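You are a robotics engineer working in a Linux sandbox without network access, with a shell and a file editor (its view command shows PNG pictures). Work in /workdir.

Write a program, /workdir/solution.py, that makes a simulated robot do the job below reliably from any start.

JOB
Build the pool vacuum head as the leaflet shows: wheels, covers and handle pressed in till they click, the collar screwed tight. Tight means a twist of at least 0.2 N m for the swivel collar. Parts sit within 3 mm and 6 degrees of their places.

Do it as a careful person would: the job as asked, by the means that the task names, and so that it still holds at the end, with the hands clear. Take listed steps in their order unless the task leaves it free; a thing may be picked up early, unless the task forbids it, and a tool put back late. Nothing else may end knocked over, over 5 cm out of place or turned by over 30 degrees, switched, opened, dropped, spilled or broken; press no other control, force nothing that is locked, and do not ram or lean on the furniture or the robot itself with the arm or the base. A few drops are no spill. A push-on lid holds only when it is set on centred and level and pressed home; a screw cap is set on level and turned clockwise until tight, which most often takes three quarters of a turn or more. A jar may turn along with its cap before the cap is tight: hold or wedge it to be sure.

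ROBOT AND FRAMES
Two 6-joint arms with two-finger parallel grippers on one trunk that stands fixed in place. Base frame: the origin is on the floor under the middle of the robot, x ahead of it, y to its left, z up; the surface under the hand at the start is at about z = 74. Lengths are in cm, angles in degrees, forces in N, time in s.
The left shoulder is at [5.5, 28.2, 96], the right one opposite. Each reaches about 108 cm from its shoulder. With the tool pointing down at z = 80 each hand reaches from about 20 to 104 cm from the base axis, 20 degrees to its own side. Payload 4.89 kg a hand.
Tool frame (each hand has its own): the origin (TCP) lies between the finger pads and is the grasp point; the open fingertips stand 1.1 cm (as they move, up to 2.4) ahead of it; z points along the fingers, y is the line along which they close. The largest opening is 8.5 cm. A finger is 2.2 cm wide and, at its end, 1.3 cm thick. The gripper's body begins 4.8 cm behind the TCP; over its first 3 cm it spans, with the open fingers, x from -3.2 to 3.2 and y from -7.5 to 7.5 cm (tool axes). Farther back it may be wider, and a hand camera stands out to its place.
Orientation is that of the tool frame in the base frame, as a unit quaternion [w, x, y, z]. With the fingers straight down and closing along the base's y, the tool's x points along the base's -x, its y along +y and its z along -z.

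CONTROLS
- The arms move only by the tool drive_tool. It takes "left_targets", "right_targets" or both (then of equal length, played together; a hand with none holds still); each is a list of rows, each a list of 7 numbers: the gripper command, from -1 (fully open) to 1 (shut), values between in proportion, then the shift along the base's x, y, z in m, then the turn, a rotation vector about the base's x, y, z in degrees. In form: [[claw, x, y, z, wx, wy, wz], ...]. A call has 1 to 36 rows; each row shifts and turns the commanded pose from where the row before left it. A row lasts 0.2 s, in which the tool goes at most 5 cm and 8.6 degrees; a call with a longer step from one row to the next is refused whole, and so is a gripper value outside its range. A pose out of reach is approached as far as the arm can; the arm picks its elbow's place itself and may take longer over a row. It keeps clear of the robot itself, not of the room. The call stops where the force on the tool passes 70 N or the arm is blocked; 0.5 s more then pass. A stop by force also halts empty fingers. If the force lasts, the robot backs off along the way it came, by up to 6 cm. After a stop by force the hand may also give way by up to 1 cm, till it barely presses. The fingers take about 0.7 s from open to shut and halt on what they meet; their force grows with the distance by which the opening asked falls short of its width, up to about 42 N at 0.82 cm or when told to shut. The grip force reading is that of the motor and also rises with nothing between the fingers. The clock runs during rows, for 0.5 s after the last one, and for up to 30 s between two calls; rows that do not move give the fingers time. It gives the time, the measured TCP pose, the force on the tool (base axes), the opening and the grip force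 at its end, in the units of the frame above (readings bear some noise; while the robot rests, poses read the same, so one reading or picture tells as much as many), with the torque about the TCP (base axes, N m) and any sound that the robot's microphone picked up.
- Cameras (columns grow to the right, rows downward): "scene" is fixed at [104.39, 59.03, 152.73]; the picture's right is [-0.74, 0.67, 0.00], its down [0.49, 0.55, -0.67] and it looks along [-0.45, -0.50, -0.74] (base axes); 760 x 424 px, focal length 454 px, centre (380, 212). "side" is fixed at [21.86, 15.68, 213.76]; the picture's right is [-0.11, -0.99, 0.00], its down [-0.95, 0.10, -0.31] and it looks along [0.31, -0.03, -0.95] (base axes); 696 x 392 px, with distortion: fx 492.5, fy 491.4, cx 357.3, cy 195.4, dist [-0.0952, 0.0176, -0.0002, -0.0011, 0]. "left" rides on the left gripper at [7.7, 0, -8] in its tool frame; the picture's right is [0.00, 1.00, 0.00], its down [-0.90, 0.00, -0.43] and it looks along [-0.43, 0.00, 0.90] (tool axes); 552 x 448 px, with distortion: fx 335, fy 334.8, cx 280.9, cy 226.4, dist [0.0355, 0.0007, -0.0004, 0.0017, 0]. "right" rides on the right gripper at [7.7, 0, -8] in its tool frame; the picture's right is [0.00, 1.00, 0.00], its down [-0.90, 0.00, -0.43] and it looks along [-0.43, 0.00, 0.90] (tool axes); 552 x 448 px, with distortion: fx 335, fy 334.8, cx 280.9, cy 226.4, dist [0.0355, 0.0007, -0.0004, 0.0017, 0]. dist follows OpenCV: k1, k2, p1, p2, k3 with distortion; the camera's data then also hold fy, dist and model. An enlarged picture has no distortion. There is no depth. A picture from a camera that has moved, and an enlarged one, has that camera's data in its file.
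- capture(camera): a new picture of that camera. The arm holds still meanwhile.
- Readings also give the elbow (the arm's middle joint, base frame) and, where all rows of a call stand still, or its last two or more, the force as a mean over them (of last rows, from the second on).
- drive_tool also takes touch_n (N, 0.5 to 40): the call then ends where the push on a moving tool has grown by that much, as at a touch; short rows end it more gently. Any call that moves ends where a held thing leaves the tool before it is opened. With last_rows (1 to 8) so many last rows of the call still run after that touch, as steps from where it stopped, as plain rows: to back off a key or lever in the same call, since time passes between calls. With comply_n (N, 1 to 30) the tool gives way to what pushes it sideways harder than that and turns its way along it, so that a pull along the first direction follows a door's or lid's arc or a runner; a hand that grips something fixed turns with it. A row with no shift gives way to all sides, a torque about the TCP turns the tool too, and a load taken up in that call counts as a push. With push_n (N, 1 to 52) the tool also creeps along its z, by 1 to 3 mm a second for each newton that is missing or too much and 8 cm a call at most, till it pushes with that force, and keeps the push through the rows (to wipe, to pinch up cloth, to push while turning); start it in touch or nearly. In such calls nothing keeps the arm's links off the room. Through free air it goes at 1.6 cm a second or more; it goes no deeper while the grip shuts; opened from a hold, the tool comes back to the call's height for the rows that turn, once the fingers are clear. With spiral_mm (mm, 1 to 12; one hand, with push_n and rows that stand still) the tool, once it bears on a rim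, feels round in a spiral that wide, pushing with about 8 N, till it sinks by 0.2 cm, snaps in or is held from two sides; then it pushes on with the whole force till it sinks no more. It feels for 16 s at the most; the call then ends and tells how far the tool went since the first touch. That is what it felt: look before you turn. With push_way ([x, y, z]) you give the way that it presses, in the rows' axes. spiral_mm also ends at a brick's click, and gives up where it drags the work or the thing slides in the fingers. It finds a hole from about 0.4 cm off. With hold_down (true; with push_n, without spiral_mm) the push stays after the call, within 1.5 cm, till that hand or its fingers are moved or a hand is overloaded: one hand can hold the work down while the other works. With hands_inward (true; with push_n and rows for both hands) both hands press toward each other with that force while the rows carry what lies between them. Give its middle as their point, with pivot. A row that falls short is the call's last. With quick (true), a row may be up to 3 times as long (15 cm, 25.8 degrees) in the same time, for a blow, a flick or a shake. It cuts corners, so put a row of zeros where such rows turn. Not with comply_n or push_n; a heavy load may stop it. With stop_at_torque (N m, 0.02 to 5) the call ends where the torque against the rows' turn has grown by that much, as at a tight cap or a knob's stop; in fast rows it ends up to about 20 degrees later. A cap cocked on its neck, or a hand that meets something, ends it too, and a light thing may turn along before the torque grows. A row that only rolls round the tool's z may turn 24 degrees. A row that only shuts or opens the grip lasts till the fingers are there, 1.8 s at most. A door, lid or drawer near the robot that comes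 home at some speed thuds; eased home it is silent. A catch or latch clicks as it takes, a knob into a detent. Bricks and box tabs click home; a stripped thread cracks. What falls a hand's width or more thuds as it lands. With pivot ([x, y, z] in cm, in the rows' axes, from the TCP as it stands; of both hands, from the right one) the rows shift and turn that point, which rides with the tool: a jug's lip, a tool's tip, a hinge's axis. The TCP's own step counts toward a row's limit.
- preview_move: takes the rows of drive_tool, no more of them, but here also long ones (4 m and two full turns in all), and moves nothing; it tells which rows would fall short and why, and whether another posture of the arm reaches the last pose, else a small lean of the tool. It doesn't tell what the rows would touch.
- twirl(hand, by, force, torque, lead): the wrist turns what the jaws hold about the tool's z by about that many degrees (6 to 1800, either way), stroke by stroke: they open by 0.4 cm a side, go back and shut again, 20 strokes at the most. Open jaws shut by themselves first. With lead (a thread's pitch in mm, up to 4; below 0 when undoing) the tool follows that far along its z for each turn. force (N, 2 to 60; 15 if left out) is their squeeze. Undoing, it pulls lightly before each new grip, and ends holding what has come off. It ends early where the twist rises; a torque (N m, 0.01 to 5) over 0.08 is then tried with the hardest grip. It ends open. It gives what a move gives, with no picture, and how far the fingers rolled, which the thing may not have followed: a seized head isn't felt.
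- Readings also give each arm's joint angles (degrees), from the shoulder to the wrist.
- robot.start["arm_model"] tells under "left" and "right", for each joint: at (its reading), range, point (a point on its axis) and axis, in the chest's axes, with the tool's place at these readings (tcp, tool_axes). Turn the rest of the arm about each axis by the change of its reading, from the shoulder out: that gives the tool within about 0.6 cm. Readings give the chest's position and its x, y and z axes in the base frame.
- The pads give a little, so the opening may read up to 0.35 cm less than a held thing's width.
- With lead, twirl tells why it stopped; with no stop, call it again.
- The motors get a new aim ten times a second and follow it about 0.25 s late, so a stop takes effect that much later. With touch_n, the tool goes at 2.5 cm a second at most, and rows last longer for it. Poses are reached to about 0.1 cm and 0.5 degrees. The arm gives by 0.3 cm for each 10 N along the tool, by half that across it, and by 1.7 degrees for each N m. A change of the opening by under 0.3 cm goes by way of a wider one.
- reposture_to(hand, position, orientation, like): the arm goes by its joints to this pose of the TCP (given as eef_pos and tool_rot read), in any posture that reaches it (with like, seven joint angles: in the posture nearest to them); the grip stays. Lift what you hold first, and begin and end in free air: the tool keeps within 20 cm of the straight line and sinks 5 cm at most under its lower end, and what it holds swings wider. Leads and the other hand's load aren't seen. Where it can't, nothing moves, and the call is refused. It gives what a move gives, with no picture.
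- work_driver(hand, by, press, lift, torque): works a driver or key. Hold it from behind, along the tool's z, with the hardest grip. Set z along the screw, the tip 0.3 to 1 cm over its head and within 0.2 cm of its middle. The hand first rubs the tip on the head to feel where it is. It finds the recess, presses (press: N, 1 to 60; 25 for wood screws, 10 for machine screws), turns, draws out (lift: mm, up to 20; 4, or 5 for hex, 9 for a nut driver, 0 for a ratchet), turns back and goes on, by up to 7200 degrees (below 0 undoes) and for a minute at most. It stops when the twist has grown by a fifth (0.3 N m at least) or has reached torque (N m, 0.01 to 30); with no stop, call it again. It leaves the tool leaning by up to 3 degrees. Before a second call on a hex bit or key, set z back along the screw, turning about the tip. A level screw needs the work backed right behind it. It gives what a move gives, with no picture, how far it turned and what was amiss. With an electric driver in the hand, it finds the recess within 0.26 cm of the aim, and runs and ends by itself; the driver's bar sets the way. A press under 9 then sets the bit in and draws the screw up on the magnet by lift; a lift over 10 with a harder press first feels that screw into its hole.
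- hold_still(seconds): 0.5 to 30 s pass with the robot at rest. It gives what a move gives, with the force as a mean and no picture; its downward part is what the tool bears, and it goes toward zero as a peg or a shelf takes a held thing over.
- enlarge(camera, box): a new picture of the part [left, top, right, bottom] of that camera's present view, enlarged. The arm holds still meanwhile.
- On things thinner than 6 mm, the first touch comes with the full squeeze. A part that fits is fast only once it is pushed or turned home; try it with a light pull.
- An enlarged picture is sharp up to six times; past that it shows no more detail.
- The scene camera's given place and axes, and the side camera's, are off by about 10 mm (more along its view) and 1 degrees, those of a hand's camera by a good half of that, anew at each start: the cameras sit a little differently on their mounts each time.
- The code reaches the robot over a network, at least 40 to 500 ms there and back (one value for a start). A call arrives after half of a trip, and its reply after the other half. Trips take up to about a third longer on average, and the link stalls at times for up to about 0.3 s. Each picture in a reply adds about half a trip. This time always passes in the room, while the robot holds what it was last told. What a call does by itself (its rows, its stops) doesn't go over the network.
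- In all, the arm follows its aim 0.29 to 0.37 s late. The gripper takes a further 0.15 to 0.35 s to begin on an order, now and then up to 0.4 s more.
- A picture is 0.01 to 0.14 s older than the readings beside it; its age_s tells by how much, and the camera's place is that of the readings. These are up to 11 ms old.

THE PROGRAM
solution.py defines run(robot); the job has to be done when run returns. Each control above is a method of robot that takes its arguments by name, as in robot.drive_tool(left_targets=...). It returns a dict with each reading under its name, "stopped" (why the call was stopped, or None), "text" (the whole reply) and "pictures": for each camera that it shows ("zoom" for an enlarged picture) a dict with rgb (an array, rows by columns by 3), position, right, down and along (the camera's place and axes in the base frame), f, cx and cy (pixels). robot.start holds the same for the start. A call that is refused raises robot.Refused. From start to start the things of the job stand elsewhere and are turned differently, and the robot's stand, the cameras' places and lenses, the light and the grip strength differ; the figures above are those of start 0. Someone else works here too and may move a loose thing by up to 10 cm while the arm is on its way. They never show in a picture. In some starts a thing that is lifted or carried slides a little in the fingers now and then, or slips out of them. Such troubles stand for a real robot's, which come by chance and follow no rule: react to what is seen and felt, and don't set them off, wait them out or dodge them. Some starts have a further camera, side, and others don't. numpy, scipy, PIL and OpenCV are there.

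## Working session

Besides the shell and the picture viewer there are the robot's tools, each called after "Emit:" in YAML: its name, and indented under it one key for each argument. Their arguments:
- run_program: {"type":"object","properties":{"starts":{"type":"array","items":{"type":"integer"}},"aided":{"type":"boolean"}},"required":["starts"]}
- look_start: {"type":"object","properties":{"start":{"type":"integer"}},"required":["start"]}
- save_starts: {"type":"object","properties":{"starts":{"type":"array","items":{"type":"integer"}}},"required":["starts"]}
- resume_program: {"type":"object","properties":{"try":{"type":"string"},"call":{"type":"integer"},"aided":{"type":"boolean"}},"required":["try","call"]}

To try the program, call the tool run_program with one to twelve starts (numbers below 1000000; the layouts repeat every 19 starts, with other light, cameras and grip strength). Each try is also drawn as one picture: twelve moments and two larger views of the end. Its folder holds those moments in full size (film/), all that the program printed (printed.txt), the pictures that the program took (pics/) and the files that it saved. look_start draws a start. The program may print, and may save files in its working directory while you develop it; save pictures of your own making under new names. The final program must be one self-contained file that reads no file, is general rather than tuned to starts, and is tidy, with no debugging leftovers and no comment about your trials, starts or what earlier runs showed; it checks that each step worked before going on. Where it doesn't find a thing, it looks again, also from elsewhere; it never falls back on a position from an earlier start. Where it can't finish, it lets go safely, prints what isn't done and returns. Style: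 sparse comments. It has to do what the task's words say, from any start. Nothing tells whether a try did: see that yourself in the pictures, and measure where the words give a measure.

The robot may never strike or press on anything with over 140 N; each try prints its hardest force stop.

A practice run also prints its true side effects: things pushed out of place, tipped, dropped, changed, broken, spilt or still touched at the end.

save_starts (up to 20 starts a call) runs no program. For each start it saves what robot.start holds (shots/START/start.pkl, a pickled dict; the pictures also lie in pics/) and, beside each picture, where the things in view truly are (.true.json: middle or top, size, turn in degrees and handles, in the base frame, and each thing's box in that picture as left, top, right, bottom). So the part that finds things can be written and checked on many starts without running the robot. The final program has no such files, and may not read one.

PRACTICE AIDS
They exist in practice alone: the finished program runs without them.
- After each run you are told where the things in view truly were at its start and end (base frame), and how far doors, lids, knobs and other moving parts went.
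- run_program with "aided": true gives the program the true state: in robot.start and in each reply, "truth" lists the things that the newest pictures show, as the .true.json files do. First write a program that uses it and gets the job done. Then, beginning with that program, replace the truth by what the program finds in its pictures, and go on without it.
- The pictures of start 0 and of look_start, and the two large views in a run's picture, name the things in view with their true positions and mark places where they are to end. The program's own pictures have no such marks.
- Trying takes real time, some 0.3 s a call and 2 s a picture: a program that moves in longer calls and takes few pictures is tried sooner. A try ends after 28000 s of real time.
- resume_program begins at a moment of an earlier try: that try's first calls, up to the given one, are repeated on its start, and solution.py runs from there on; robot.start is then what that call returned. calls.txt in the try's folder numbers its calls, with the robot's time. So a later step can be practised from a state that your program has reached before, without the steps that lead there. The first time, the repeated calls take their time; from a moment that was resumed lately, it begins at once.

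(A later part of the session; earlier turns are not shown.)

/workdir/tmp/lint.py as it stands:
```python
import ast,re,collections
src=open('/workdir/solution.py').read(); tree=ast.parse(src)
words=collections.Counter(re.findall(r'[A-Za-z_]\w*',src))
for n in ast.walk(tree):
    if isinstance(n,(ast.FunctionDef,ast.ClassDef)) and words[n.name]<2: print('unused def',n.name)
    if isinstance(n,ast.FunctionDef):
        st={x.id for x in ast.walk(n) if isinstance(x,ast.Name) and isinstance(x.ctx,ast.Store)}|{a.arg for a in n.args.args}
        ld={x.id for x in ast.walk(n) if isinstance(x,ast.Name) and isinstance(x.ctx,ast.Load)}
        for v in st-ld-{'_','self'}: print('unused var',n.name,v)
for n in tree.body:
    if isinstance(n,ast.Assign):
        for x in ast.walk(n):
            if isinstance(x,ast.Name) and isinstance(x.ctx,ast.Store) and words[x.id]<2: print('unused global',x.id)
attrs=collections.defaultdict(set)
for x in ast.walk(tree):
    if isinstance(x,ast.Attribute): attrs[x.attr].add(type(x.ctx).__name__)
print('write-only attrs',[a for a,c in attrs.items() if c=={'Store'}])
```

```bash
cd /workdir && cat tmp/ex12.py; ls runs/033_start2; for s in 2 10; do echo == $s; grep -n "DISPLACED\|relocate\|calibrated\|  plate" runs/033_start$s/debug.txt | head -70; cat runs/033_start$s/printed.txt | tail -20; done
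```

```text
_rng = None
def _displace(job, tag, p):
    global _rng
    if _rng is None: _rng = np.random.default_rng(int(abs(job.scene.plate[0, 3] * 1e4)))
    if _rng.random() > p: return np.eye(4)
    old = job.scene.plate
    for _ in range(30):
        new = turned(shifted(old, turn(EZ, _rng.uniform(0, 360)) @ EX * _rng.uniform(3, 10)), turn(EZ, _rng.uniform(-15, 15)))
        others = [apply(T, s.skin) for s, T, _ in job.scene.fixtures] + [apply(q.T, q.kind.shape.skin) for q in job.scene.loose]
        if PLATE.distance(apply(inverse(new), np.vstack(others))).min() > 0.3:
            job.scene.plate = new
            DEBUG('DISPLACED', tag, (new - old)[:2, 3], yaw_of(new @ inverse(old)), 'call', len(_LOG))
            return new @ inverse(old)
    return np.eye(4)
_pick, _line_up, _inspect, _tighten, _hold = Job.pick, Job.line_up, Job.inspect, Job.tighten, Job.hold_plate
def pick(s, plan): _pick(s, plan); _displace(s, 'picked', 0.2)
def line_up(s, h, seat):
    g = _line_up(s, h, seat); D = _displace(s, 'lined', 0.15)
    if not np.allclose(D, np.eye(4)): s.move(h, above(D @ g, h.T[2, 3] - g[2, 3]))
    return D @ g
def inspect(s, h, seat): _displace(s, 'inspect', 0.12); _inspect(s, h, seat)
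def tighten(s): _displace(s, 'tighten', 0.4); _tighten(s)
def hold_plate(s, h, b): _displace(s, 'hold', 0.3); _hold(s, h, b)
Job.pick, Job.line_up, Job.inspect, Job.tighten, Job.hold_plate = pick, line_up, inspect, tighten, hold_plate
calls.txt
debug.txt
film
film.png
log.pkl
pics
printed.txt
solution.py
state.pkl
== 2
1:calibrated 4 [73.88 -3.24 75.42] -91.79 [ 0.05  0.6  -0.83] [0.78 0.75 0.67 0.74]
2:calibrated 4 [73.86 -3.16 75.46] -92.08 [ 0.21  0.   -0.38] [0.71 0.71 0.59 0.73]
26:DISPLACED picked [-8.38 -0.22] 14.35 call 56
28:  plate 0.11 [ 0.94 -1.18  0.  ] -3.84
29:relocate 0.59 [ 72.29 -10.48  75.44] -92.0
40:  plate 0.67 [ 0.04 -0.01  0.03] -0.05
43:  plate 0.66 [0.1  0.03 0.03] -0.09
58:  plate 0.6 [-0.    0.26  0.02] -0.14
61:  plate 0.66 [ 0.03 -0.11  0.02] -0.07
65:  plate 0.7 [-0.08 -0.15  0.01] 0.42
68:  plate 0.72 [0.01 0.01 0.02] 0.01
76:DISPLACED picked [-6.43  2.25] 0.0 call 162
77:  plate 0.19 [ 1.4   1.23 -0.  ] 0.9
78:relocate 0.65 [ 72.37 -10.47  75.46] -91.91
79:  plate 0.59 [-0.01  0.01  0.  ] -0.17
82:  plate 0.69 [-0.01 -0.08  0.01] 0.24
86:  plate 0.73 [-0.    0.14  0.02] -0.38
88:DISPLACED lined [2.63 4.44] -8.42 call 181
90:  plate 0.05 [-1.   -0.03  0.  ] -3.21
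91:relocate 0.73 [ 72.32 -10.4   75.45] -92.15
92:  plate 0.72 [0.07 0.04 0.  ] -0.04
95:  plate 0.74 [-0.04  0.01  0.04] -0.04
100:DISPLACED picked [6.63 2.09] 1.2 call 199
101:  plate 0.06 [-0.96 -0.54 -0.  ] -0.34
102:relocate 0.71 [ 72.28 -10.39  75.46] -92.22
103:  plate 0.71 [0.05 0.04 0.02] -0.04
106:  plate 0.7 [ 0.01 -0.01  0.03] 0.07
112:  plate 0.72 [ 0.09 -0.01  0.04] 0.08
115:  plate 0.7 [-0.01  0.03  0.05] -0.05
120:  plate 0.59 [-0.02 -0.02  0.06] 0.09
123:  plate 0.6 [0.03 0.03 0.06] -0.04
129:DISPLACED picked [3.   2.72] -13.36 call 239
130:  plate 0.08 [ 0.92 -1.09 -0.  ] 4.52
131:relocate 0.74 [ 72.32 -10.41  75.47] -92.06
132:  plate 0.75 [0.02 0.04 0.01] -0.12
135:  plate 0.73 [0.01 0.03 0.04] 0.06
139:DISPLACED picked [4.67 5.26] -12.14 call 255
140:  plate 0.1 [ 1.25 -1.35  0.  ] -1.67
141:relocate 0.72 [ 72.35 -10.31  75.48] -91.99
142:  plate 0.71 [ 0.1  -0.09  0.02] -0.05
145:  plate 0.72 [-0.1  -0.    0.03] -0.22
149:  plate 0.53 [-0.02  0.12  0.02] 0.09
152:  plate 0.6 [-0.08 -0.05  0.03] 0.01
157:  plate 0.66 [0.02 0.   0.03] -0.0
159:DISPLACED lined [-2.06 -5.8 ] 13.05 call 285
161:  plate 0.11 [0.9 1.4 0. ] -3.84
162:relocate 0.57 [ 72.3  -10.41  75.47] -92.24
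163:  plate 0.65 [0.01 0.09 0.03] 0.08
166:  plate 0.68 [-0.06 -0.05  0.05] 0.01
169:  plate 0.73 [-0.04 -0.02  0.04] -0.03
172:  plate 0.7 [0.04 0.02 0.03] -0.01
177:  plate 0.71 [-0.33  0.02  0.04] -1.7
182:  plate 0.71 [ 0.03 -0.13 -0.  ] 0.26
185:  plate 0.69 [-0.08 -0.09  0.01] -0.13
fitting the wheel: the fingers did not close on it
fitting the wheel: this grasp does not reach the seat
The vacuum head is built.
calls 331 cpu 99 wall 1379 t 807.3
== 10
1:calibrated 4 [72.82  5.56 75.45] -88.68 [-0.75  0.17 -0.31] [0.77 0.77 0.69 0.75]
2:calibrated 4 [72.76  5.65 75.42] -88.89 [-0.47  0.43 -0.24] [0.68 0.65 0.6  0.71]
21:DISPLACED picked [-6.82 -0.31] -1.58 call 43
22:  plate 0.2 [ 0.78 -1.51  0.  ] 0.78
23:relocate 0.68 [74.42  3.11 75.43] -90.3
24:  plate 0.71 [-0.13 -0.06  0.03] 0.07
26:DISPLACED lined [-0.44 -3.9 ] 10.64 call 49
31:  plate 0.11 [-1.23  1.23 -0.  ] 4.28
32:relocate 0.75 [74.36  3.1  75.45] -90.39
33:  plate 0.72 [-0.09 -0.05  0.03] 0.16
36:  plate 0.7 [0.03 0.03 0.03] 0.02
40:DISPLACED picked [-4.88 -3.99] 4.54 call 72
41:  plate 0.1 [1.27 0.4  0.  ] 0.85
42:relocate 0.68 [73.67  1.7  75.44] -91.69
43:  plate 0.67 [-0.08 -0.04  0.02] 0.01
46:  plate 0.63 [-0.04  0.02  0.03] -0.11
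50:  plate 0.58 [0.18 0.02 0.02] 0.05
53:  plate 0.71 [-0.15  0.03  0.04] 0.01
57:  plate 0.55 [ 0.06 -0.1   0.02] 0.21
60:  plate 0.68 [0.07 0.03 0.02] 0.1
64:  plate 0.72 [-0.05  0.17  0.04] -0.23
67:  plate 0.72 [-0.05  0.04  0.03] 0.02
72:  plate 0.7 [ 0.04 -0.01  0.05] 0.01
75:DISPLACED inspect [-5.7  0.7] 2.03 call 131
76:  plate 0.1 [-1.16 -0.49  0.  ] -2.3
77:relocate 0.6 [73.56  1.74 75.42] -91.5
78:  plate 0.72 [0.04 0.1  0.02] -0.03
84:DISPLACED picked [-4.44 -1.59] 6.3 call 141
85:  plate 0.09 [-1.25  1.06 -0.01] -3.26
86:relocate 0.63 [73.56  1.83 75.43] -91.56
87:  plate 0.74 [ 0.05 -0.04  0.01] 0.01
90:  plate 0.72 [0.   0.01 0.04] -0.04
95:  plate 0.76 [-0.02  0.03  0.06] 0.04
98:  plate 0.68 [-0.04 -0.02  0.05] -0.32
104:  plate 0.81 [-0.07  0.09  0.05] -0.05
107:  plate 0.71 [-0.   -0.07  0.03] 0.05
115:  plate 0.69 [-0.05  0.01  0.03] 0.1
118:DISPLACED inspect [-1.64 -7.25] -13.44 call 198
119:  plate 0.09 [-0.6  -0.65 -0.  ] -4.58
120:relocate 0.64 [73.41  1.7  75.42] -91.84
121:  plate 0.66 [ 0.04 -0.04  0.  ] 0.0
125:  plate 0.45 [ 0.42 -0.06  0.  ] -0.71
128:  plate 0.71 [-0.28  0.07  0.02] 0.96
131:  plate 0.74 [-0.04 -0.06  0.07] -0.08
136:  plate 0.73 [0.03 0.04 0.02] 0.14
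139:DISPLACED inspect [-5.76  0.09] -4.76 call 232
140:  plate 0.12 [ 1.2  0.5 -0. ] 0.32
141:relocate 0.62 [73.34  1.62 75.44] -91.66
142:  plate 0.74 [ 0.04 -0.04  0.05] -0.05
145:  plate 0.76 [0.03 0.05 0.04] 0.02
148:  plate 0.74 [-0.01 -0.04  0.04] 0.03
153:  plate 0.74 [ 0.51 -0.02  0.04] -1.79
158:  plate 0.66 [-0.02  0.    0.03] 0.08
161:  plate 0.71 [0.03 0.01 0.03] 0.04
The vacuum head is built.
calls 267 cpu 46 wall 1008 t 606.1
```

```bash
cd /workdir && cat src/d_arm.py
```

```text
# ---------------------------------------------------------------- arms

DOWN = np.diag([-1.0, 1, -1])
CAMERA_AT, CAMERA_AXIS = np.array([7.7, 0, -8]), unit(np.array([-0.43, 0, 0.9]))
ARM_OFFSET, WRIST_LINK, WRIST_BACK = 13.4, 10.0, 24.2
LONGEST, SHORTEST, MOST_ROLL, WIDEST = 80.9, 18.0, 170, 8.5

Posture = namedtuple('Posture', 'spare roll wound joints')


def fingertip(gap):
    return 2.42 - 0.0315 * max(gap - 2, 0) ** 2


def gripper(gap):
    """Fingers, knuckles, body and, last, the camera, in the tool frame."""
    tip, solids = fingertip(gap), []
    for s in (-1, 1):
        solids += [Solid((1.1, 0.675, 1.9), (0, s * (gap / 2 + 0.675), tip - 1.9)),
                   Solid((1.8, 1.5, 1.2), (0, s * (gap / 2 + 1.7), tip - 4.7))]
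    return Shape(solids + [Solid((2.0, 1.6, 3.0), (0, s * 5.9, -6.6)) for s in (-1, 1)] + [
        Solid((3.2, 4.3, 3.0), (0, 0, -7.8)), Solid((4.5, 5.0), (0, 0, -15.0)),
        Solid((1.5, 2.0, 2.3), (-4.0, 0, -10.2)), Solid((3.7, 2.2, 2.5), (6.7, 0, -9.7))], step=3)


TWIRLING = Shape([Solid((7.8, 2), (*BOSS, 8)), Solid((11, 3.5), (*BOSS, 12)), Solid((7, 12), (*BOSS, 26))], step=2)
GRIPPERS = {quarter: gripper(quarter / 4) for quarter in range(35)}


def gripper_at(gap):
    return GRIPPERS[int(np.clip(round(4 * gap), 0, 34))]


def facing(yaw, pitch=0, roll=0):
    """A tool orientation; a positive pitch turns the fingers toward the camera's side."""
    return turn(EZ, yaw) @ turn(EY, pitch) @ turn(EX, roll) @ DOWN


def lean_and_yaw(T):
    lean = aligning(-EZ, T[:3, 2])
    return turn_vector(lean), yaw_of(lean.T @ T[:3, :3] @ DOWN)


def looking_at(target, distance, R):
    return pose(target - R @ (CAMERA_AT + distance * CAMERA_AXIS), R)


class Trouble(Exception):
    """A step did not go as planned."""


class Impasse(Exception):
    """The job cannot be finished."""


SETBACKS = Trouble, ValueError, cv2.error


class Rig:
    """The robot and its newest readings."""

    def __init__(self, robot):
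        self.robot, self.reading, self.mover = robot, robot.start, None

    def call(self, control, **arguments):
        try:
            reply = getattr(self.robot, control)(**arguments)
        except self.robot.Refused as refusal:
            self.mover = None
            if control != 'hold_still':
                self.call('hold_still', seconds=0.5)  # a call may be broken off midway
            raise Trouble(f'{control} was refused: {refusal}') from refusal
        if 'left_eef_pos' in reply:
            self.reading = reply
        return reply


class Hand:
    def __init__(self, rig, side):
        self.rig, self.side = rig, side
        self.sign = 1 if side == 'left' else -1
        self.base = np.array(rig.reading['chest position']) + rig.reading['arm_model'][side]['point'][0]
        self.mount = np.eye(4)
        self.opening = WIDEST
        self.aim = self.lately = self.T
        self.heard = ''
        self.part, self.width = None, 0
        self.barred = [(self.base[0] + 12, -self.base[1], 33)]  # circles the wrist keeps out of; first the other arm

    def read(self, name):
        return self.rig.reading[f'{self.side}_{name}']

    @property
    def T(self):
        w, *v = self.read('tool_rot')
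        return pose(self.read('eef_pos'), Rotation.from_quat([*v, w]).as_matrix())

    @property
    def gap(self):
        return self.read('finger_gap')

    @property
    def holds(self):
        return self.part is not None and self.width - 0.7 < self.gap < self.width + 0.4

    def solve(self, T):
        """For tool poses: the reach to spare, the last joint's roll, the wound-up yaw, points on wrist and forearm."""
        z = T[..., :3, 2]
        wrist = T[..., :3, 3] - WRIST_BACK * z - self.base
        far = np.maximum(np.hypot(wrist[..., 0], wrist[..., 1]), ARM_OFFSET)
        heading = np.arctan2(wrist[..., 1], wrist[..., 0]) + self.sign * np.arcsin(ARM_OFFSET / far)
        left = np.stack([-np.sin(heading), np.cos(heading), 0 * heading], -1)
        link = unit(np.cross(z, left))
        knee = wrist - WRIST_LINK * link
        end = knee + self.sign * ARM_OFFSET * left
        span = np.linalg.norm(end, axis=-1)
        roll = np.degrees(np.arctan2((link * T[..., :3, 1]).sum(-1), -(link * T[..., :3, 0]).sum(-1)))
        spare = np.where((span > SHORTEST) & (np.abs(roll) < MOST_ROLL), LONGEST - span, -np.inf)
        joints = np.stack([wrist, knee, (knee + end) / 2, end, 0.85 * end + 2 * EZ], -2) + self.base
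        return Posture(spare, roll, np.degrees(heading) - roll, joints)

    def unbarred(self, posture):
        circles = np.array(self.barred)
        return (np.linalg.norm(posture.joints[..., :1, :2] - circles[:, :2], axis=-1) > circles[:, 2]).all(-1)

    def between(self, A, B, step):
        """Poses on the straight way from A to B, turning the way that the wrist has room for."""
        (lean_a, yaw_a), (lean_b, yaw_b) = lean_and_yaw(A), lean_and_yaw(B)
        spin = yaw_b - yaw_a
        spin += 360 * round((self.solve(B).wound - self.solve(A).wound - spin) / 360)
        count = int(np.ceil(max(apart(A, B) / step, (abs(spin) + np.linalg.norm(lean_b - lean_a)) / 8.3, 1)))
        return [pose(A[:3, 3] + t * (B[:3, 3] - A[:3, 3]),
                     turn(lean_a + t * (lean_b - lean_a), 1) @ facing(yaw_a + t * spin))
                for t in np.arange(1, count + 1) / count]

    def take_over(self):
        """While the other arm moves, this one's aim is reset to where it stands."""
        if self.rig.mover is not self:
            self.rig.mover, self.aim = self, self.T

    def drive(self, rows, **options):
        claw = 1 - 2 * self.opening / WIDEST
        rows = [[float(value) for value in (claw, *row)] for row in rows]
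        reply = self.rig.call('drive_tool', **{f'{self.side}_targets': rows}, **options)
        self.heard += str(reply.get('heard') or '')
        return reply['stopped']

    def follow(self, poses, **options):
        """Drives through the poses; returns why it stopped short, if it did."""
        self.take_over()
        for first in range(0, len(poses), 36):
            path = [self.aim] + poses[first:first + 36]
            stopped = self.drive([np.r_[(B[:3, 3] - A[:3, 3]) / 100, turn_vector(B[:3, :3] @ A[:3, :3].T)]
                                  for A, B in zip(path, path[1:])], **options)
            reached = int(np.argmin([apart(T, self.T) for T in path])) if stopped else len(path) - 1
            self.lately = path[max(reached - 4, 0)]
            if stopped:
                self.settle(path[reached], unit(path[-1][:3, 3] - path[0][:3, 3]))
                return stopped
            self.settle(path[-1])
        return None

    def settle(self, goal, stopped_along=np.zeros(3)):
        """Each move lands a little off by chance, so only part of the miss is taken as lasting."""
        miss = self.T[:3, 3] - goal[:3, 3]
        askew = turn_vector(self.T[:3, :3] @ goal[:3, :3].T)
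        if np.linalg.norm(miss) > 1.5 or np.linalg.norm(askew) > 3:
            self.aim = self.T
        else:
            short = (miss @ stopped_along) * stopped_along
            self.aim = turned(shifted(goal, short + 0.35 * (miss - short)), turn(askew, 0.35))

    def go(self, T, step=4.5, **options):
        self.take_over()
        return self.follow(self.between(self.aim, T, step), **options)

    def grip(self, opening):
        self.take_over()
        self.opening = float(np.clip(opening, 0, WIDEST))
        self.drive([np.zeros(6)])

    def twirl(self, **options):
        """Returns why it stopped, if it did; the fingers end open."""
        try:
            reply = self.rig.call('twirl', hand=self.side, **options)
        except Trouble:
            self.grip(self.opening)
            raise
        self.rig.mover, self.aim, self.opening = self, self.T, min(self.gap, WIDEST)
        DEBUG('  twirl', reply['stopped'], reply['fingers rolled'], self.T[:3, 3], self.gap, self.read('joint angles')[-1])
        return str(reply['stopped'])

    def view(self, picture=None):
        picture = picture or self.rig.call('capture', camera=self.side)['pictures'][self.side]
        *in_sight, _ = gripper_at(self.gap).skins
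        return View(picture, self.mount, [apply(self.T, skin) for skin in in_sight])

    def within_reach(self, T):
        """The pose, drawn toward the arm's base as far as need be."""
        while -np.inf < (spare := self.solve(T).spare) < 0.1 and np.linalg.norm((self.base - T[:3, 3])[:2]) > 40:
            T = shifted(T, (0.2 - spare) * unit((self.base - T[:3, 3]) * [1, 1, 0]))
        return T

    def bearing(self, point):
        x, y, _ = point - self.base
        return np.degrees(np.arctan2(y, x))
```

```bash
cd /workdir && cat tmp/dev.py; sed -n 14,40p runs/033_start2/debug.txt; sed -n 25,62p runs/033_start2/calls.txt | cut -c1-220; sed -n 14,25p runs/033_start10/debug.txt; sed -n 35,50p runs/033_start10/calls.txt | cut -c1-220
```

```text
import pickle as _pickle, time as _time, traceback as _traceback
np.set_printoptions(suppress=True, linewidth=200, legacy='1.25')
_OUT = []
def DEBUG(*a):
    _OUT.append(' '.join(str(np.round(x, 2) if isinstance(x, (np.ndarray, float, np.floating)) else x) for x in a))
_print = print
def print(*a):
    import sys
    if sys.exc_info()[0] not in (None, Trouble): DEBUG(_traceback.format_exc()[-900:]); _print('EXCEPTION')
    DEBUG('!!', *a, 'call', len(_LOG)); _print(*a)
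_run = run
class _Logged:
    def __init__(s, robot):
        s._r = robot; s.start = robot.start; s.Refused = robot.Refused; s.log = [('start', {}, robot.start)]
    def __getattr__(s, name):
        f = getattr(s._r, name)
        def g(**k):
            try: r = f(**k)
            except s.Refused as e:
                s.log.append((name, k, {'refused': str(e)})); raise
            s.log.append((name, k, r)); return r
        return g
_Job_init = Job.__init__
def _init(self, robot):
    _Job_init(self, robot); globals()['_JOB'] = self
Job.__init__ = _init
def run(robot):
    w = _Logged(robot); t0 = _time.process_time(); w0 = _time.time()
    globals()['_LOG'] = w.log
    try: _run(w)
    except BaseException: print(_traceback.format_exc()[-900:])
    finally:
        _pickle.dump(w.log, open('log.pkl', 'wb'))
        j = _JOB; sc = j.scene
        _pickle.dump(dict(plate=sc.plate, top=sc.top, fixtures=[('LEAFLET' if s is LEAFLET else 'HOLDER', T, p) for s, T, p in sc.fixtures],
            loose=[(p.kind.name, p.T) for p in sc.loose], fitted=[(p.kind.name, p.T) for p in sc.fitted], mover=j.rig.mover and j.rig.mover.side,
            hands={h.side: dict(mount=h.mount, opening=h.opening, aim=h.aim, width=h.width, part=h.part and (h.part.kind.name, h.part.T)) for h in j.hands}), open('state.pkl', 'wb'))
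        open('debug.txt', 'w').write('\n'.join(_OUT) + '\n')
        _print('calls', len(w.log), 'cpu %.0f' % (_time.process_time() - t0), 'wall %.0f' % (_time.time() - w0), 't', j.rig.reading['t'])
seed [ 62.22 -25.06] 4 [(0.67, 'weight'), (0.67, 'weight'), (0.19, 'wheel'), (0.18, 'wheel')]
seed [ 69.86 -23.36] 3 [(0.65, 'weight'), (0.65, 'weight'), (0.28, 'wheel'), (0.24, 'wheel')]
seed [ 70.32 -42.29] 2 [(0.57, 'weight'), (0.57, 'weight'), (0.33, 'wheel'), (0.28, 'wheel')]
seed [60.82 21.92] 3 [(0.42, 'wheel'), (0.42, 'wheel'), (0.2, 'wheel'), (0.2, 'wheel')]
wheel right [60.1  21.83 76.06] cost 6.13 lean 0.0 t 57.0 call 37
  refine [0.47 0.47] [ 0.03 -0.02] 0.81
  gap 0.02 [ 0.16 -0.07  0.06]
!! fitting the wheel: the fingers did not close on it call 42
seed [64.56 16.33] 3 [(0.49, 'wheel'), (0.44, 'wheel'), (0.24, 'wheel'), (0.23, 'wheel')]
wheel left [79.92 36.94 76.06] cost 4.81 lean 0.0 t 96.0 call 51
  refine [0.57 0.57] [-0.01  0.05] -0.22
  gap 3.94 [-0.03 -0.05  0.09]
DISPLACED picked [-8.38 -0.22] 14.35 call 56
gone weight [ 70.13 -23.54  74.96]
  plate 0.11 [ 0.94 -1.18  0.  ] -3.84
relocate 0.59 [ 72.29 -10.48  75.44] -92.0
!! fitting the wheel: this grasp does not reach the seat call 60
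  held [0.76 0.73 0.65 0.65] [-0.09 -0.06  0.    0.    0.    0.14] [-0.09 -0.06  0.    0.    0.    0.14]
seed [ 69.13 -27.54] 3 [(0.58, 'weight'), (0.58, 'weight'), (0.28, 'weight'), (0.06, 'weight')]
relay weight right [ 62.23 -25.48  74.96] 0.24 call 73
  refine [0.47 0.62] [-0.26 -0.17] -7.04
  gap 1.81 [-0.09  0.07  0.02]
  held [0.58 0.55 0.45 0.53] [-0.21 -0.02  0.12 -0.05 -0.   -0.09] [-0.21 -0.01  0.12 -0.1  -0.   -0.18]
wheel right [87.33 -6.62 76.06] cost 10.89 lean 0.0 t 182.8 call 84
  refine [0.46 0.46] [0.01 0.01] -0.67
  gap 3.9 [-0.1   0.06  0.01]
  plate 0.67 [ 0.04 -0.01  0.03] -0.05
25 40.2 s capture
26 43.6 s drive_tool
27 43.8 s capture
28 47.5 s drive_tool
29 49.3 s drive_tool
30 49.4 s capture
31 51.8 s drive_tool
32 52.0 s capture
33 54.0 s drive_tool
34 54.1 s capture
35 57.0 s drive_tool
36 57.2 s capture
37 72.1 s drive_tool
38 72.2 s capture
39 73.8 s drive_tool
40 75.9 s drive_tool
41 77.8 s drive_tool
42 79.4 s drive_tool
43 81.1 s drive_tool
44 85.5 s drive_tool
45 88.0 s drive_tool
46 88.2 s capture
47 91.1 s drive_tool
48 91.2 s capture
49 96.0 s drive_tool
50 96.2 s capture
51 99.5 s drive_tool
52 99.6 s capture
53 101.1 s drive_tool
54 103.2 s drive_tool
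55 105.2 s drive_tool
56 113.6 s drive_tool
57 113.7 s capture
58 118.6 s drive_tool
59 118.7 s capture
60 124.3 s drive_tool
61 124.4 s capture
62 125.9 s drive_tool
seed [ 74.08 -37.2 ] 2 [(0.71, 'weight'), (0.7, 'weight'), (0.07, 'handle'), (0.06, 'handle')]
seed [63.96 36.25] 2 [(0.62, 'handle'), (0.61, 'handle'), (0.2, 'weight'), (0.15, 'weight')]
seed [ 89.71 -26.84] 3 [(0.7, 'weight'), (0.7, 'weight')]
seed [ 76.07 -21.18] 4 [(0.62, 'weight'), (0.6, 'weight')]
wheel left [67.48 26.47 76.02] cost 8.54 lean 0.0 t 54.8 call 37
  refine [0.62 0.62] [0.15 0.04] 1.35
  gap 3.92 [-0.09  0.04  0.01]
DISPLACED picked [-6.82 -0.31] -1.58 call 43
  plate 0.2 [ 0.78 -1.51  0.  ] 0.78
relocate 0.68 [74.42  3.11 75.43] -90.3
  plate 0.71 [-0.13 -0.06  0.03] 0.07
  held [0.78 0.75 0.72 0.72] [-0.02  0.04 -0.    0.    0.   -0.03] [-0.02  0.04 -0.    0.    0.   -0.03]
35 54.8 s drive_tool
36 54.9 s capture
37 64.2 s drive_tool
38 67.2 s drive_tool
39 67.3 s capture
40 68.8 s drive_tool
41 71.0 s drive_tool
42 72.5 s drive_tool
43 79.5 s drive_tool
44 79.5 s capture
45 83.5 s drive_tool
46 83.5 s capture
47 87.0 s drive_tool
48 87.1 s capture
49 88.6 s drive_tool
50 89.7 s drive_tool
```

```bash
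cd /workdir && tmp/build.sh final && python3 tmp/lint.py; awk 'length>120' solution.py; grep -n "DEBUG\|_LOG" solution.py; cat src/a_geometry.py src/b_parts.py
```

```text
1800 solution.py
unused var sweep score
unused def run
write-only attrs []
"""Builds the pool vacuum head: wheels, weights, covers, swivel, collar, handle.

Lengths are in cm and angles in degrees; poses are 4 x 4 matrices in the base frame.
"""
import copy
import functools
import itertools
from collections import Counter, namedtuple

import cv2
import numpy as np
from scipy.spatial import cKDTree
from scipy.spatial.transform import Rotation

EX, EY, EZ = np.eye(3)


# ---------------------------------------------------------------- geometry

def turn(axis, angle):
    return cv2.Rodrigues(np.radians(angle) * np.asarray(axis, float))[0]


def turn_vector(R):
    return np.degrees(Rotation.from_matrix(R).as_rotvec())


def angle_between(a, b):
    return np.degrees(np.arccos(np.clip(unit(a) @ unit(b), -1, 1)))


def unit(v):
    return v / np.sqrt(np.einsum('...i,...i', v, v) + 1e-24)[..., None]


def pose(at=(0, 0, 0), R=None):
    T = np.eye(4)
    T[:3, 3] = at
    if R is not None:
        T[:3, :3] = R
    return T


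def inverse(T):
    return pose(-T[:3, :3].T @ T[:3, 3], T[:3, :3].T)


def apply(T, points):
    return (points.reshape(-1, 3) @ T[:3, :3].T.copy() + T[:3, 3]).reshape(points.shape)


def shifted(T, by):
    return pose(T[:3, 3] + by, T[:3, :3])


def turned(T, R, about=None):
    about = T[:3, 3] if about is None else about
    return pose(about + R @ (T[:3, 3] - about), R @ T[:3, :3])


def twisted(T, twist):
    return pose(T[:3, 3] + twist[:3], cv2.Rodrigues(twist[3:])[0] @ T[:3, :3])


def aligning(a, b):
    """The least turn that takes direction a to direction b."""
    axis = np.cross(a, b)
    if np.linalg.norm(axis) < 1e-9:
        axis = np.cross(a, EX if abs(a[0]) < 0.9 else EY)
    return turn(unit(axis), angle_between(a, b))


def yaw_of(T):
    return np.degrees(np.arctan2(T[1, 0], T[0, 0]))


def apart(A, B):
    return np.linalg.norm(A[:3, 3] - B[:3, 3])


def lattice(spans, step):
    axes = [step * np.arange(-round(span / step), round(span / step) + 1) for span in spans]
    return np.stack(np.meshgrid(*axes, indexing='ij'), -1).reshape(-1, 3)


class Solid:
    """A box, or a cylinder about its own z, with optional holes."""

    def __init__(self, half, at=(0, 0, 0), R=None, holes=()):
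        self.round = len(half) == 2
        self.half = np.array([half[0], *half] if self.round else half, float)
        self.T = pose(at, R)
        self.back = inverse(self.T)
        self.holes = holes

    def span(self, starts, end):
        a = self.back[:3, :3] @ starts.T + self.back[:3, 3:]
        d = apply(self.back, end)[:, None] - a + 1e-9
        half = self.half[:, None]
        t0, t1 = (-half - a) / d, (half - a) / d
        low, high = np.minimum(t0, t1).max(0), np.maximum(t0, t1).min(0)
        if self.round:
            dd = d[0] ** 2 + d[1] ** 2
            mid = -(a[0] * d[0] + a[1] * d[1]) / dd
            reach = np.sqrt(np.maximum(mid ** 2 - (a[0] ** 2 + a[1] ** 2 - half[0] ** 2) / dd, 0))
            low, high = np.maximum(low, mid - reach), np.minimum(high, mid + reach)
        return np.maximum(low, 0), np.minimum(high, 1)

    def crossing(self, starts, end):
        """The share of each line from starts to end that runs through the solid."""
        low, high = self.span(starts, end)
        share = np.maximum(high - low, 0)
        for hole in self.holes:
            a, b = hole.span(starts, end)
            share -= np.maximum(np.minimum(high, b) - np.maximum(low, a), 0)
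        return share

    def distance(self, points):
        q = np.abs(self.back[:3, :3] @ points.T + self.back[:3, 3:])
        q = np.array([np.hypot(q[0], q[1]), q[2]]) - self.half[1:, None] if self.round else q - self.half[:, None]
        d = np.sqrt((np.maximum(q, 0) ** 2).sum(0)) + np.minimum(q.max(0), 0)
        for hole in self.holes:
            d = np.maximum(d, -hole.distance(points))
        return d

    def skin(self, step):
        """Points on the outer surface."""
        x, y, z = (np.linspace(-h, h, int(2 * h / step) + 2) for h in self.half)
        points = np.stack(np.meshgrid(x, y, z), -1).reshape(-1, 3)
        points = points[(np.abs(points) > self.half - 1e-6).any(1)]
        if self.round:
            flat = points[:, :2]
            flat *= np.abs(flat).max(1, keepdims=True) / (np.linalg.norm(flat, axis=1, keepdims=True) + 1e-9)
        return apply(self.T, points)


def line(a, b, step=0.2):
    a, b = np.array(a, float), np.array(b, float)
    n = max(int(np.linalg.norm(b - a) / step), 1)
    t = (np.arange(n)[:, None] + 0.5) / n
    return np.concatenate([a + t * (b - a), 0 * t + unit(b - a)], 1)


def ring(radius, at, R=np.eye(3), step=0.2):
    t = np.linspace(0, 2 * np.pi, int(2 * np.pi * radius / step), endpoint=False)
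    c, s, o = np.cos(t), np.sin(t), 0 * t
    return np.hstack([radius * np.stack([c, s, o], 1) @ R.T + at, np.stack([-s, c, o], 1) @ R.T])


def rectangle(hx, hy, at, corner=0.1, step=0.2):
    sides = [line((corner - hx, s * hy, 0), (hx - corner, s * hy, 0), step) for s in (-1, 1)]
    sides += [line((s * hx, corner - hy, 0), (s * hx, hy - corner, 0), step) for s in (-1, 1)]
    return np.vstack(sides) + [*at, 0, 0, 0]


def box_edges(hx, hy, hz, at=(0, 0, 0)):
    posts = [line((x, y, 0.1 - hz), (x, y, hz - 0.1)) for x in (-hx, hx) for y in (-hy, hy)]
    return np.vstack(posts + [rectangle(hx, hy, (0, 0, z)) for z in (-hz, hz)]) + [*at, 0, 0, 0]


def hidden(points, eye, things):
    """Which of the points lie behind one of the things, given as (shape, pose)."""
    flags = np.zeros(len(points), bool)
    for shape, T in things:
        flags |= shape.hides(apply(inverse(T), points), apply(inverse(T), eye))
    return flags


class Shape:
    """Solids, with the edges that show on them (rows of point and direction) and, if it is round, its axis."""

    def __init__(self, solids, edges=(), barrels=(), axis=np.zeros(3), step=0.8):
        self.solids, self.axis, self.riders = solids, axis, ()
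        self.edges = np.vstack([np.zeros((0, 6)), *edges])
        self.barrels = barrels
        self.skins = [solid.skin(step) for solid in solids]
        self.skin = np.vstack(self.skins)
        self.radius = np.linalg.norm(self.skin, axis=1).max()
        self.bounds = self.skin.min(0), self.skin.max(0)

    def carrying(self, riders):
        """The same shape with others, given as (shape, pose in its frame), that hide some of its edges."""
        loaded = copy.copy(self)
        loaded.riders = riders
        return loaded

    def hides(self, points, eye):
        share = np.max([s.crossing(points, eye) for s in self.solids], 0)
        return (share * np.linalg.norm(points - eye, axis=1) > 0.2) | hidden(points, eye, self.riders)

    def distance(self, points):
        return np.min([s.distance(points) for s in self.solids], 0)

    def lowest(self, T):
        return (T[..., 2, :3] @ self.skin.T).min(-1) + T[..., 2, 3]

    def room(self, T, obstacles):
        """The least gap, up to 2, to obstacles given as rows of point and padding."""
        points, pads = apply(inverse(T), obstacles[:, :3]), obstacles[:, 3]
        near = np.maximum(self.bounds[0] - points, points - self.bounds[1]).T.max(0) < pads + 2
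        return (self.distance(points[near]) - pads[near]).min(initial=2)

    def outline(self, eye):
        """The edges seen from eye, with the flanks of the round parts."""
        edges = [self.edges]
        for barrel in self.barrels:
            r, _, h = barrel.half
            x, y, _ = apply(barrel.back, eye)
            if np.hypot(x, y) > 1.5 * r:
                for side in (-1, 1):
                    t = np.arctan2(y, x) + side * np.arccos(r / np.hypot(x, y))
                    ends = apply(barrel.T, np.array([[r * np.cos(t), r * np.sin(t), z] for z in (-h, h)]))
                    edges.append(line(*ends))
        edges = np.vstack(edges)
        along_sight = np.abs((unit(edges[:, :3] - eye) * edges[:, 3:]).sum(1))
        return edges[(along_sight < 0.95) & ~self.hides(edges[:, :3], eye)]


# ---------------------------------------------------------------- the kit

PLATE_HEIGHT = 1.4
SLOTS = [(x, y) for x in (-14, 14) for y in (-4, 4)]
BAYS = (-8.3, 8.3)
BOSS, FORK = (0, 2.6), (0, -5.2)
COLLAR_SET_ON, COLLAR_TIGHT = 1.85, 1.3
ALONG_X, ALONG_Y = turn(EY, 90), turn(EX, 90)


def plate_shape():
    """Origin in the middle of the top face, x along its length, y toward the boss."""
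    holes = [Solid((0.873, 2.163, 2), (x, y, 0)) for x, y in SLOTS] + [Solid((1.54, 3), (*BOSS, 0))]
    solids = [Solid((16.48, 7.57, 0.235), (0, 0, -0.235), holes=holes),
              Solid((2.49, 0.85), (*BOSS, 0.85), holes=[holes[-1], Solid((2.11, 1), (*BOSS, 2.15))])]
    edges = [rectangle(16.48, 7.57, (0, 0, z), 1.2, 0.4) for z in (0, -0.47)]
    edges += [rectangle(0.873, 2.163, (x, y, 0)) for x, y in SLOTS]
    edges += [ring(r, (*BOSS, z)) for r, z in ((2.43, 1.7), (2.233, 1.7), (2.11, 1.15), (1.54, 1.15), (2.49, 0))]
    for x, y, z in [(*slot, 1.455) for slot in SLOTS] + [(*FORK, 2.22)]:
        for side in (x - 1.12, x + 1.12):
            solids += [Solid((0.28, 1.4, 0.35), (side, y, 0.35)), Solid((0.28, 1.0, z / 2), (side, y, z / 2))]
            edges += [rectangle(0.245, 0.162, (side, y + s, z), 0.03, 0.1) for s in (-0.827, 0.827)]
    for x in BAYS:
        solids.append(Solid((2.375, 2.375, 0.23), (x, 0, 0.23), holes=[Solid((2.087, 2.087, 1), (x, 0, 0))]))
        edges += [rectangle(2.375, 2.375, (x, 0, 0)), rectangle(2.087, 2.087, (x, 0, 0), 0.3)]
    return Shape(solids, edges)


def wheel_shape():
    tyre, axle = Solid((2.0, 0.55), R=ALONG_X), Solid((0.3, 1.58), R=ALONG_X)
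    rim = Solid((1.846, 0.704), R=ALONG_X, holes=[Solid((1.6, 1), R=ALONG_X)])
    rings = ((2.0, 0.55, 0.2), (1.846, 0.704, 0.2), (1.6, 0.704, 0.2), (0.3, 1.58, 0.1))
    edges = [ring(r, (s * x, 0, 0), ALONG_X, step) for r, x, step in rings for s in (-1, 1)]
    return Shape([tyre, rim, axle], edges, [tyre, axle], EX)


def weight_shape():
    return Shape([Solid((2.0, 0.9, 0.9))], [box_edges(1.98, 0.878, 0.878)])


def cover_shape():
    shell = Solid((2.8, 2.8, 1.15), holes=[Solid((2.45, 2.45, 1.15), (0, 0, -0.35))])
    return Shape([shell], [box_edges(2.775, 2.775, 1.125), rectangle(2.45, 2.45, (0, 0, -1.15))])


def swivel_shape():
    bore = [Solid((1.546, 3))]
    tube, flange = Solid((1.85, 2.0), holes=bore), Solid((2.05, 0.245), (0, 0, -1.755), holes=bore)
    rings = ((1.76, 2), (1.546, 2), (1.546, -2), (2.05, -2), (2.05, -1.51), (1.85, -1.51))
    return Shape([tube, flange], [ring(r, (0, 0, z)) for r, z in rings], [tube, flange], EZ)


def collar_shape():
    body = Solid((2.87, 0.91), holes=[Solid((1.91, 2)), Solid((2.55, 0.91), (0, 0, -0.35))])
    rings = ((2.87, 0.91), (1.91, 0.91), (1.91, 0.56), (2.87, -0.91), (2.55, -0.91))
    return Shape([body], [ring(r, (0, 0, z)) for r, z in rings], [body], EZ)


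def handle_shape():
    shaft, lug = Solid((1.35, 4.1), (0, 0, 1.8)), Solid((0.68, 1.06, 1.8), (0, 0, -4.1))
    pin, buttons = Solid((0.27, 1.56), (0, 0, -4.5), ALONG_X), Solid((0.33, 1.52), (0, 0, 3.98), ALONG_Y)
    edges = [rectangle(0.68, 1.06, (0, 0, -5.9)), ring(1.22, (0, 0, 5.9))]
    for s in (-1, 1):
        edges += [line((s * 0.68, y, -5.8), (s * 0.68, y, -2.9)) for y in (-1.06, 1.06)]
        edges += [ring(0.27, (s * 1.56, 0, -4.5), ALONG_X, 0.1), ring(0.33, (0, s * 1.52, 3.98), ALONG_Y, 0.1)]
    return Shape([shaft, lug, pin, buttons], edges, [shaft, pin, buttons])


def leaflet_shape():
    """Origin in the middle of the foot of the board, which leans back along x."""
    R = turn(EY, 26)
    edges = [line((0, -21, 0.1), (0, 21, 0.1), 0.6)]
    edges += [line((0, y, 0), end + [0, y, 0], 0.6) for y in (-21, 21) for end in (34 * R[:, 2], 20 * EX)]
    return Shape([Solid((0.15, 21, 17.3), R @ [0.15, 0, 17.3], R), Solid((10, 21, 0.1), (10, 0, 0.1))], edges, step=1.5)


def leaflet_marks():
    board = np.array([(0.5 * z, y, z) for z in (1, 4, 8) for y in np.linspace(-19, 19, 11)])
    around = np.array([(x, y, 0) for x in (-1.2, -2.5) for y in np.linspace(-19, 19, 11)]
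                      + [(0.5 * z, y, z) for z in (1, 4, 8) for y in (-24, -22.5, 22.5, 24)])
    return [('white', 0.5, board), ('table', -0.5, board), ('table', 0.5, around), ('grey', -0.5, around)]


def slab_marks(colour, hx, hy, z):
    inside = np.vstack([rectangle(hx - d, hy - d, (0, 0, z), step=1.5) for d in (0.6, 2)])
    around = np.vstack([rectangle(hx + d, hy + d, (0, 0, z), step=1.5) for d in (1, 2)])
    return [(colour, 1, inside[:, :3]), (colour, -1, around[:, :3])]


def turns(axis, count):
    return [turn(axis, 360 * k / count) for k in range(count)]


class Kind:
    """A sort of part, with its origin in its middle and its axes as it sits on the plate.

    seats: its places on the plate; rise: how far above a seat it first can touch;
    likes: the turns that map it onto itself; rests: how it can lie other than upright;
    grips: (point, closing direction, width, cost).
    """

    def __init__(self, name, shape, seats, rise, likes, rests, grips, clicks=False):
        self.name, self.shape, self.rise, self.grips, self.clicks = name, shape, rise, grips, clicks
        self.seats = [pose(at) for at in seats]
        self.likes = np.array([pose(R=R) for R in likes])
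        self.rests = [pose(-shape.lowest(pose(R=R)) * EZ, R) for R in [np.eye(3), *rests]]
        self.headings = [self.turned_about(rest) for rest in self.rests]

    def turned_about(self, rest):
        """The rest turned about the vertical, leaving out turns that look alike."""
        found = []
        for yaw in range(0, 360, 15):
            T = turned(rest, turn(EZ, yaw))
            if not any(np.abs(other @ self.likes - T).max((1, 2)).min() < 0.02 for other in found):
                found.append(T)
        return found


PLATE, PLATE_MARKS = plate_shape(), slab_marks('blue', 16.5, 7.6, 0)
LEAFLET, LEAFLET_MARKS = leaflet_shape(), leaflet_marks()
LEAFLET_PADS = np.minimum(0.4 + 0.15 * LEAFLET.skin[:, 2], 2)
HOLDER = Shape([Solid((5.5, 10.75, 0.65), (0, 0, 0.65))], [box_edges(5.5, 10.75, 0.65, (0, 0, 0.65))])
HOLDER_MARKS = slab_marks('wood', 5.5, 10.75, 1.3)
TIPPED = [turn(EY, 90), turn(EY, 180)]
WHEEL = Kind('wheel', wheel_shape(), [(x, y, 0.7) for x, y in SLOTS], 2.75,
             [a @ b for a in turns(EZ, 2) for b in turns(EX, 30)], [turn(EY, 32), turn(EY, 61)],
             [((0, 0, 0), EY, 3.95, 0), ((0, 0, 0), EX, 3.15, 20)], clicks=True)
WEIGHT = Kind('weight', weight_shape(), [(x, y, 0.9) for x in BAYS for y in (1.1, -1.1)], 1.8,
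              [a @ b for a in turns(EZ, 2) for b in turns(EX, 4)], TIPPED[:1],
              [((0, 0.3, 0), EX, 4.0, 0), ((0, 0, 0), EY, 1.8, 20)])
COVER = Kind('cover', cover_shape(), [(x, 0, 1.15) for x in BAYS], 1.8, turns(EZ, 4), TIPPED,
             [((0, 0, z), EY, 5.6, 30 * abs(z)) for z in (0, 0.6, -0.6)], clicks=True)
SWIVEL = Kind('swivel', swivel_shape(), [(*BOSS, 3.15)], 0.6, turns(EZ, 24), [turn(EY, 87), turn(EY, 180)],
              [((0, 0, 0.3), EY, 3.7, 0)])
COLLAR = Kind('collar', collar_shape(), [(*BOSS, COLLAR_SET_ON)], 4.2, turns(EZ, 24), TIPPED,
              [((0, 0, z), EY, 5.85, 30 * abs(z)) for z in (0, 0.6, -0.6)])
HANDLE = Kind('handle', handle_shape(), [(*FORK, 5.9)], 2.25, turns(EZ, 2),
              [turn(EY, 90) @ turn(EZ, a) for a in (45, 135, 0, 90)],
              [((0, 0, 2.4), EX, 2.7, 0)] + [((0, 0, 0.6), R @ EX, 2.7, 10) for R in turns(EZ, 24)[:12]],
              clicks=True)
KINDS = (WHEEL, WEIGHT, COVER, SWIVEL, COLLAR, HANDLE)
```

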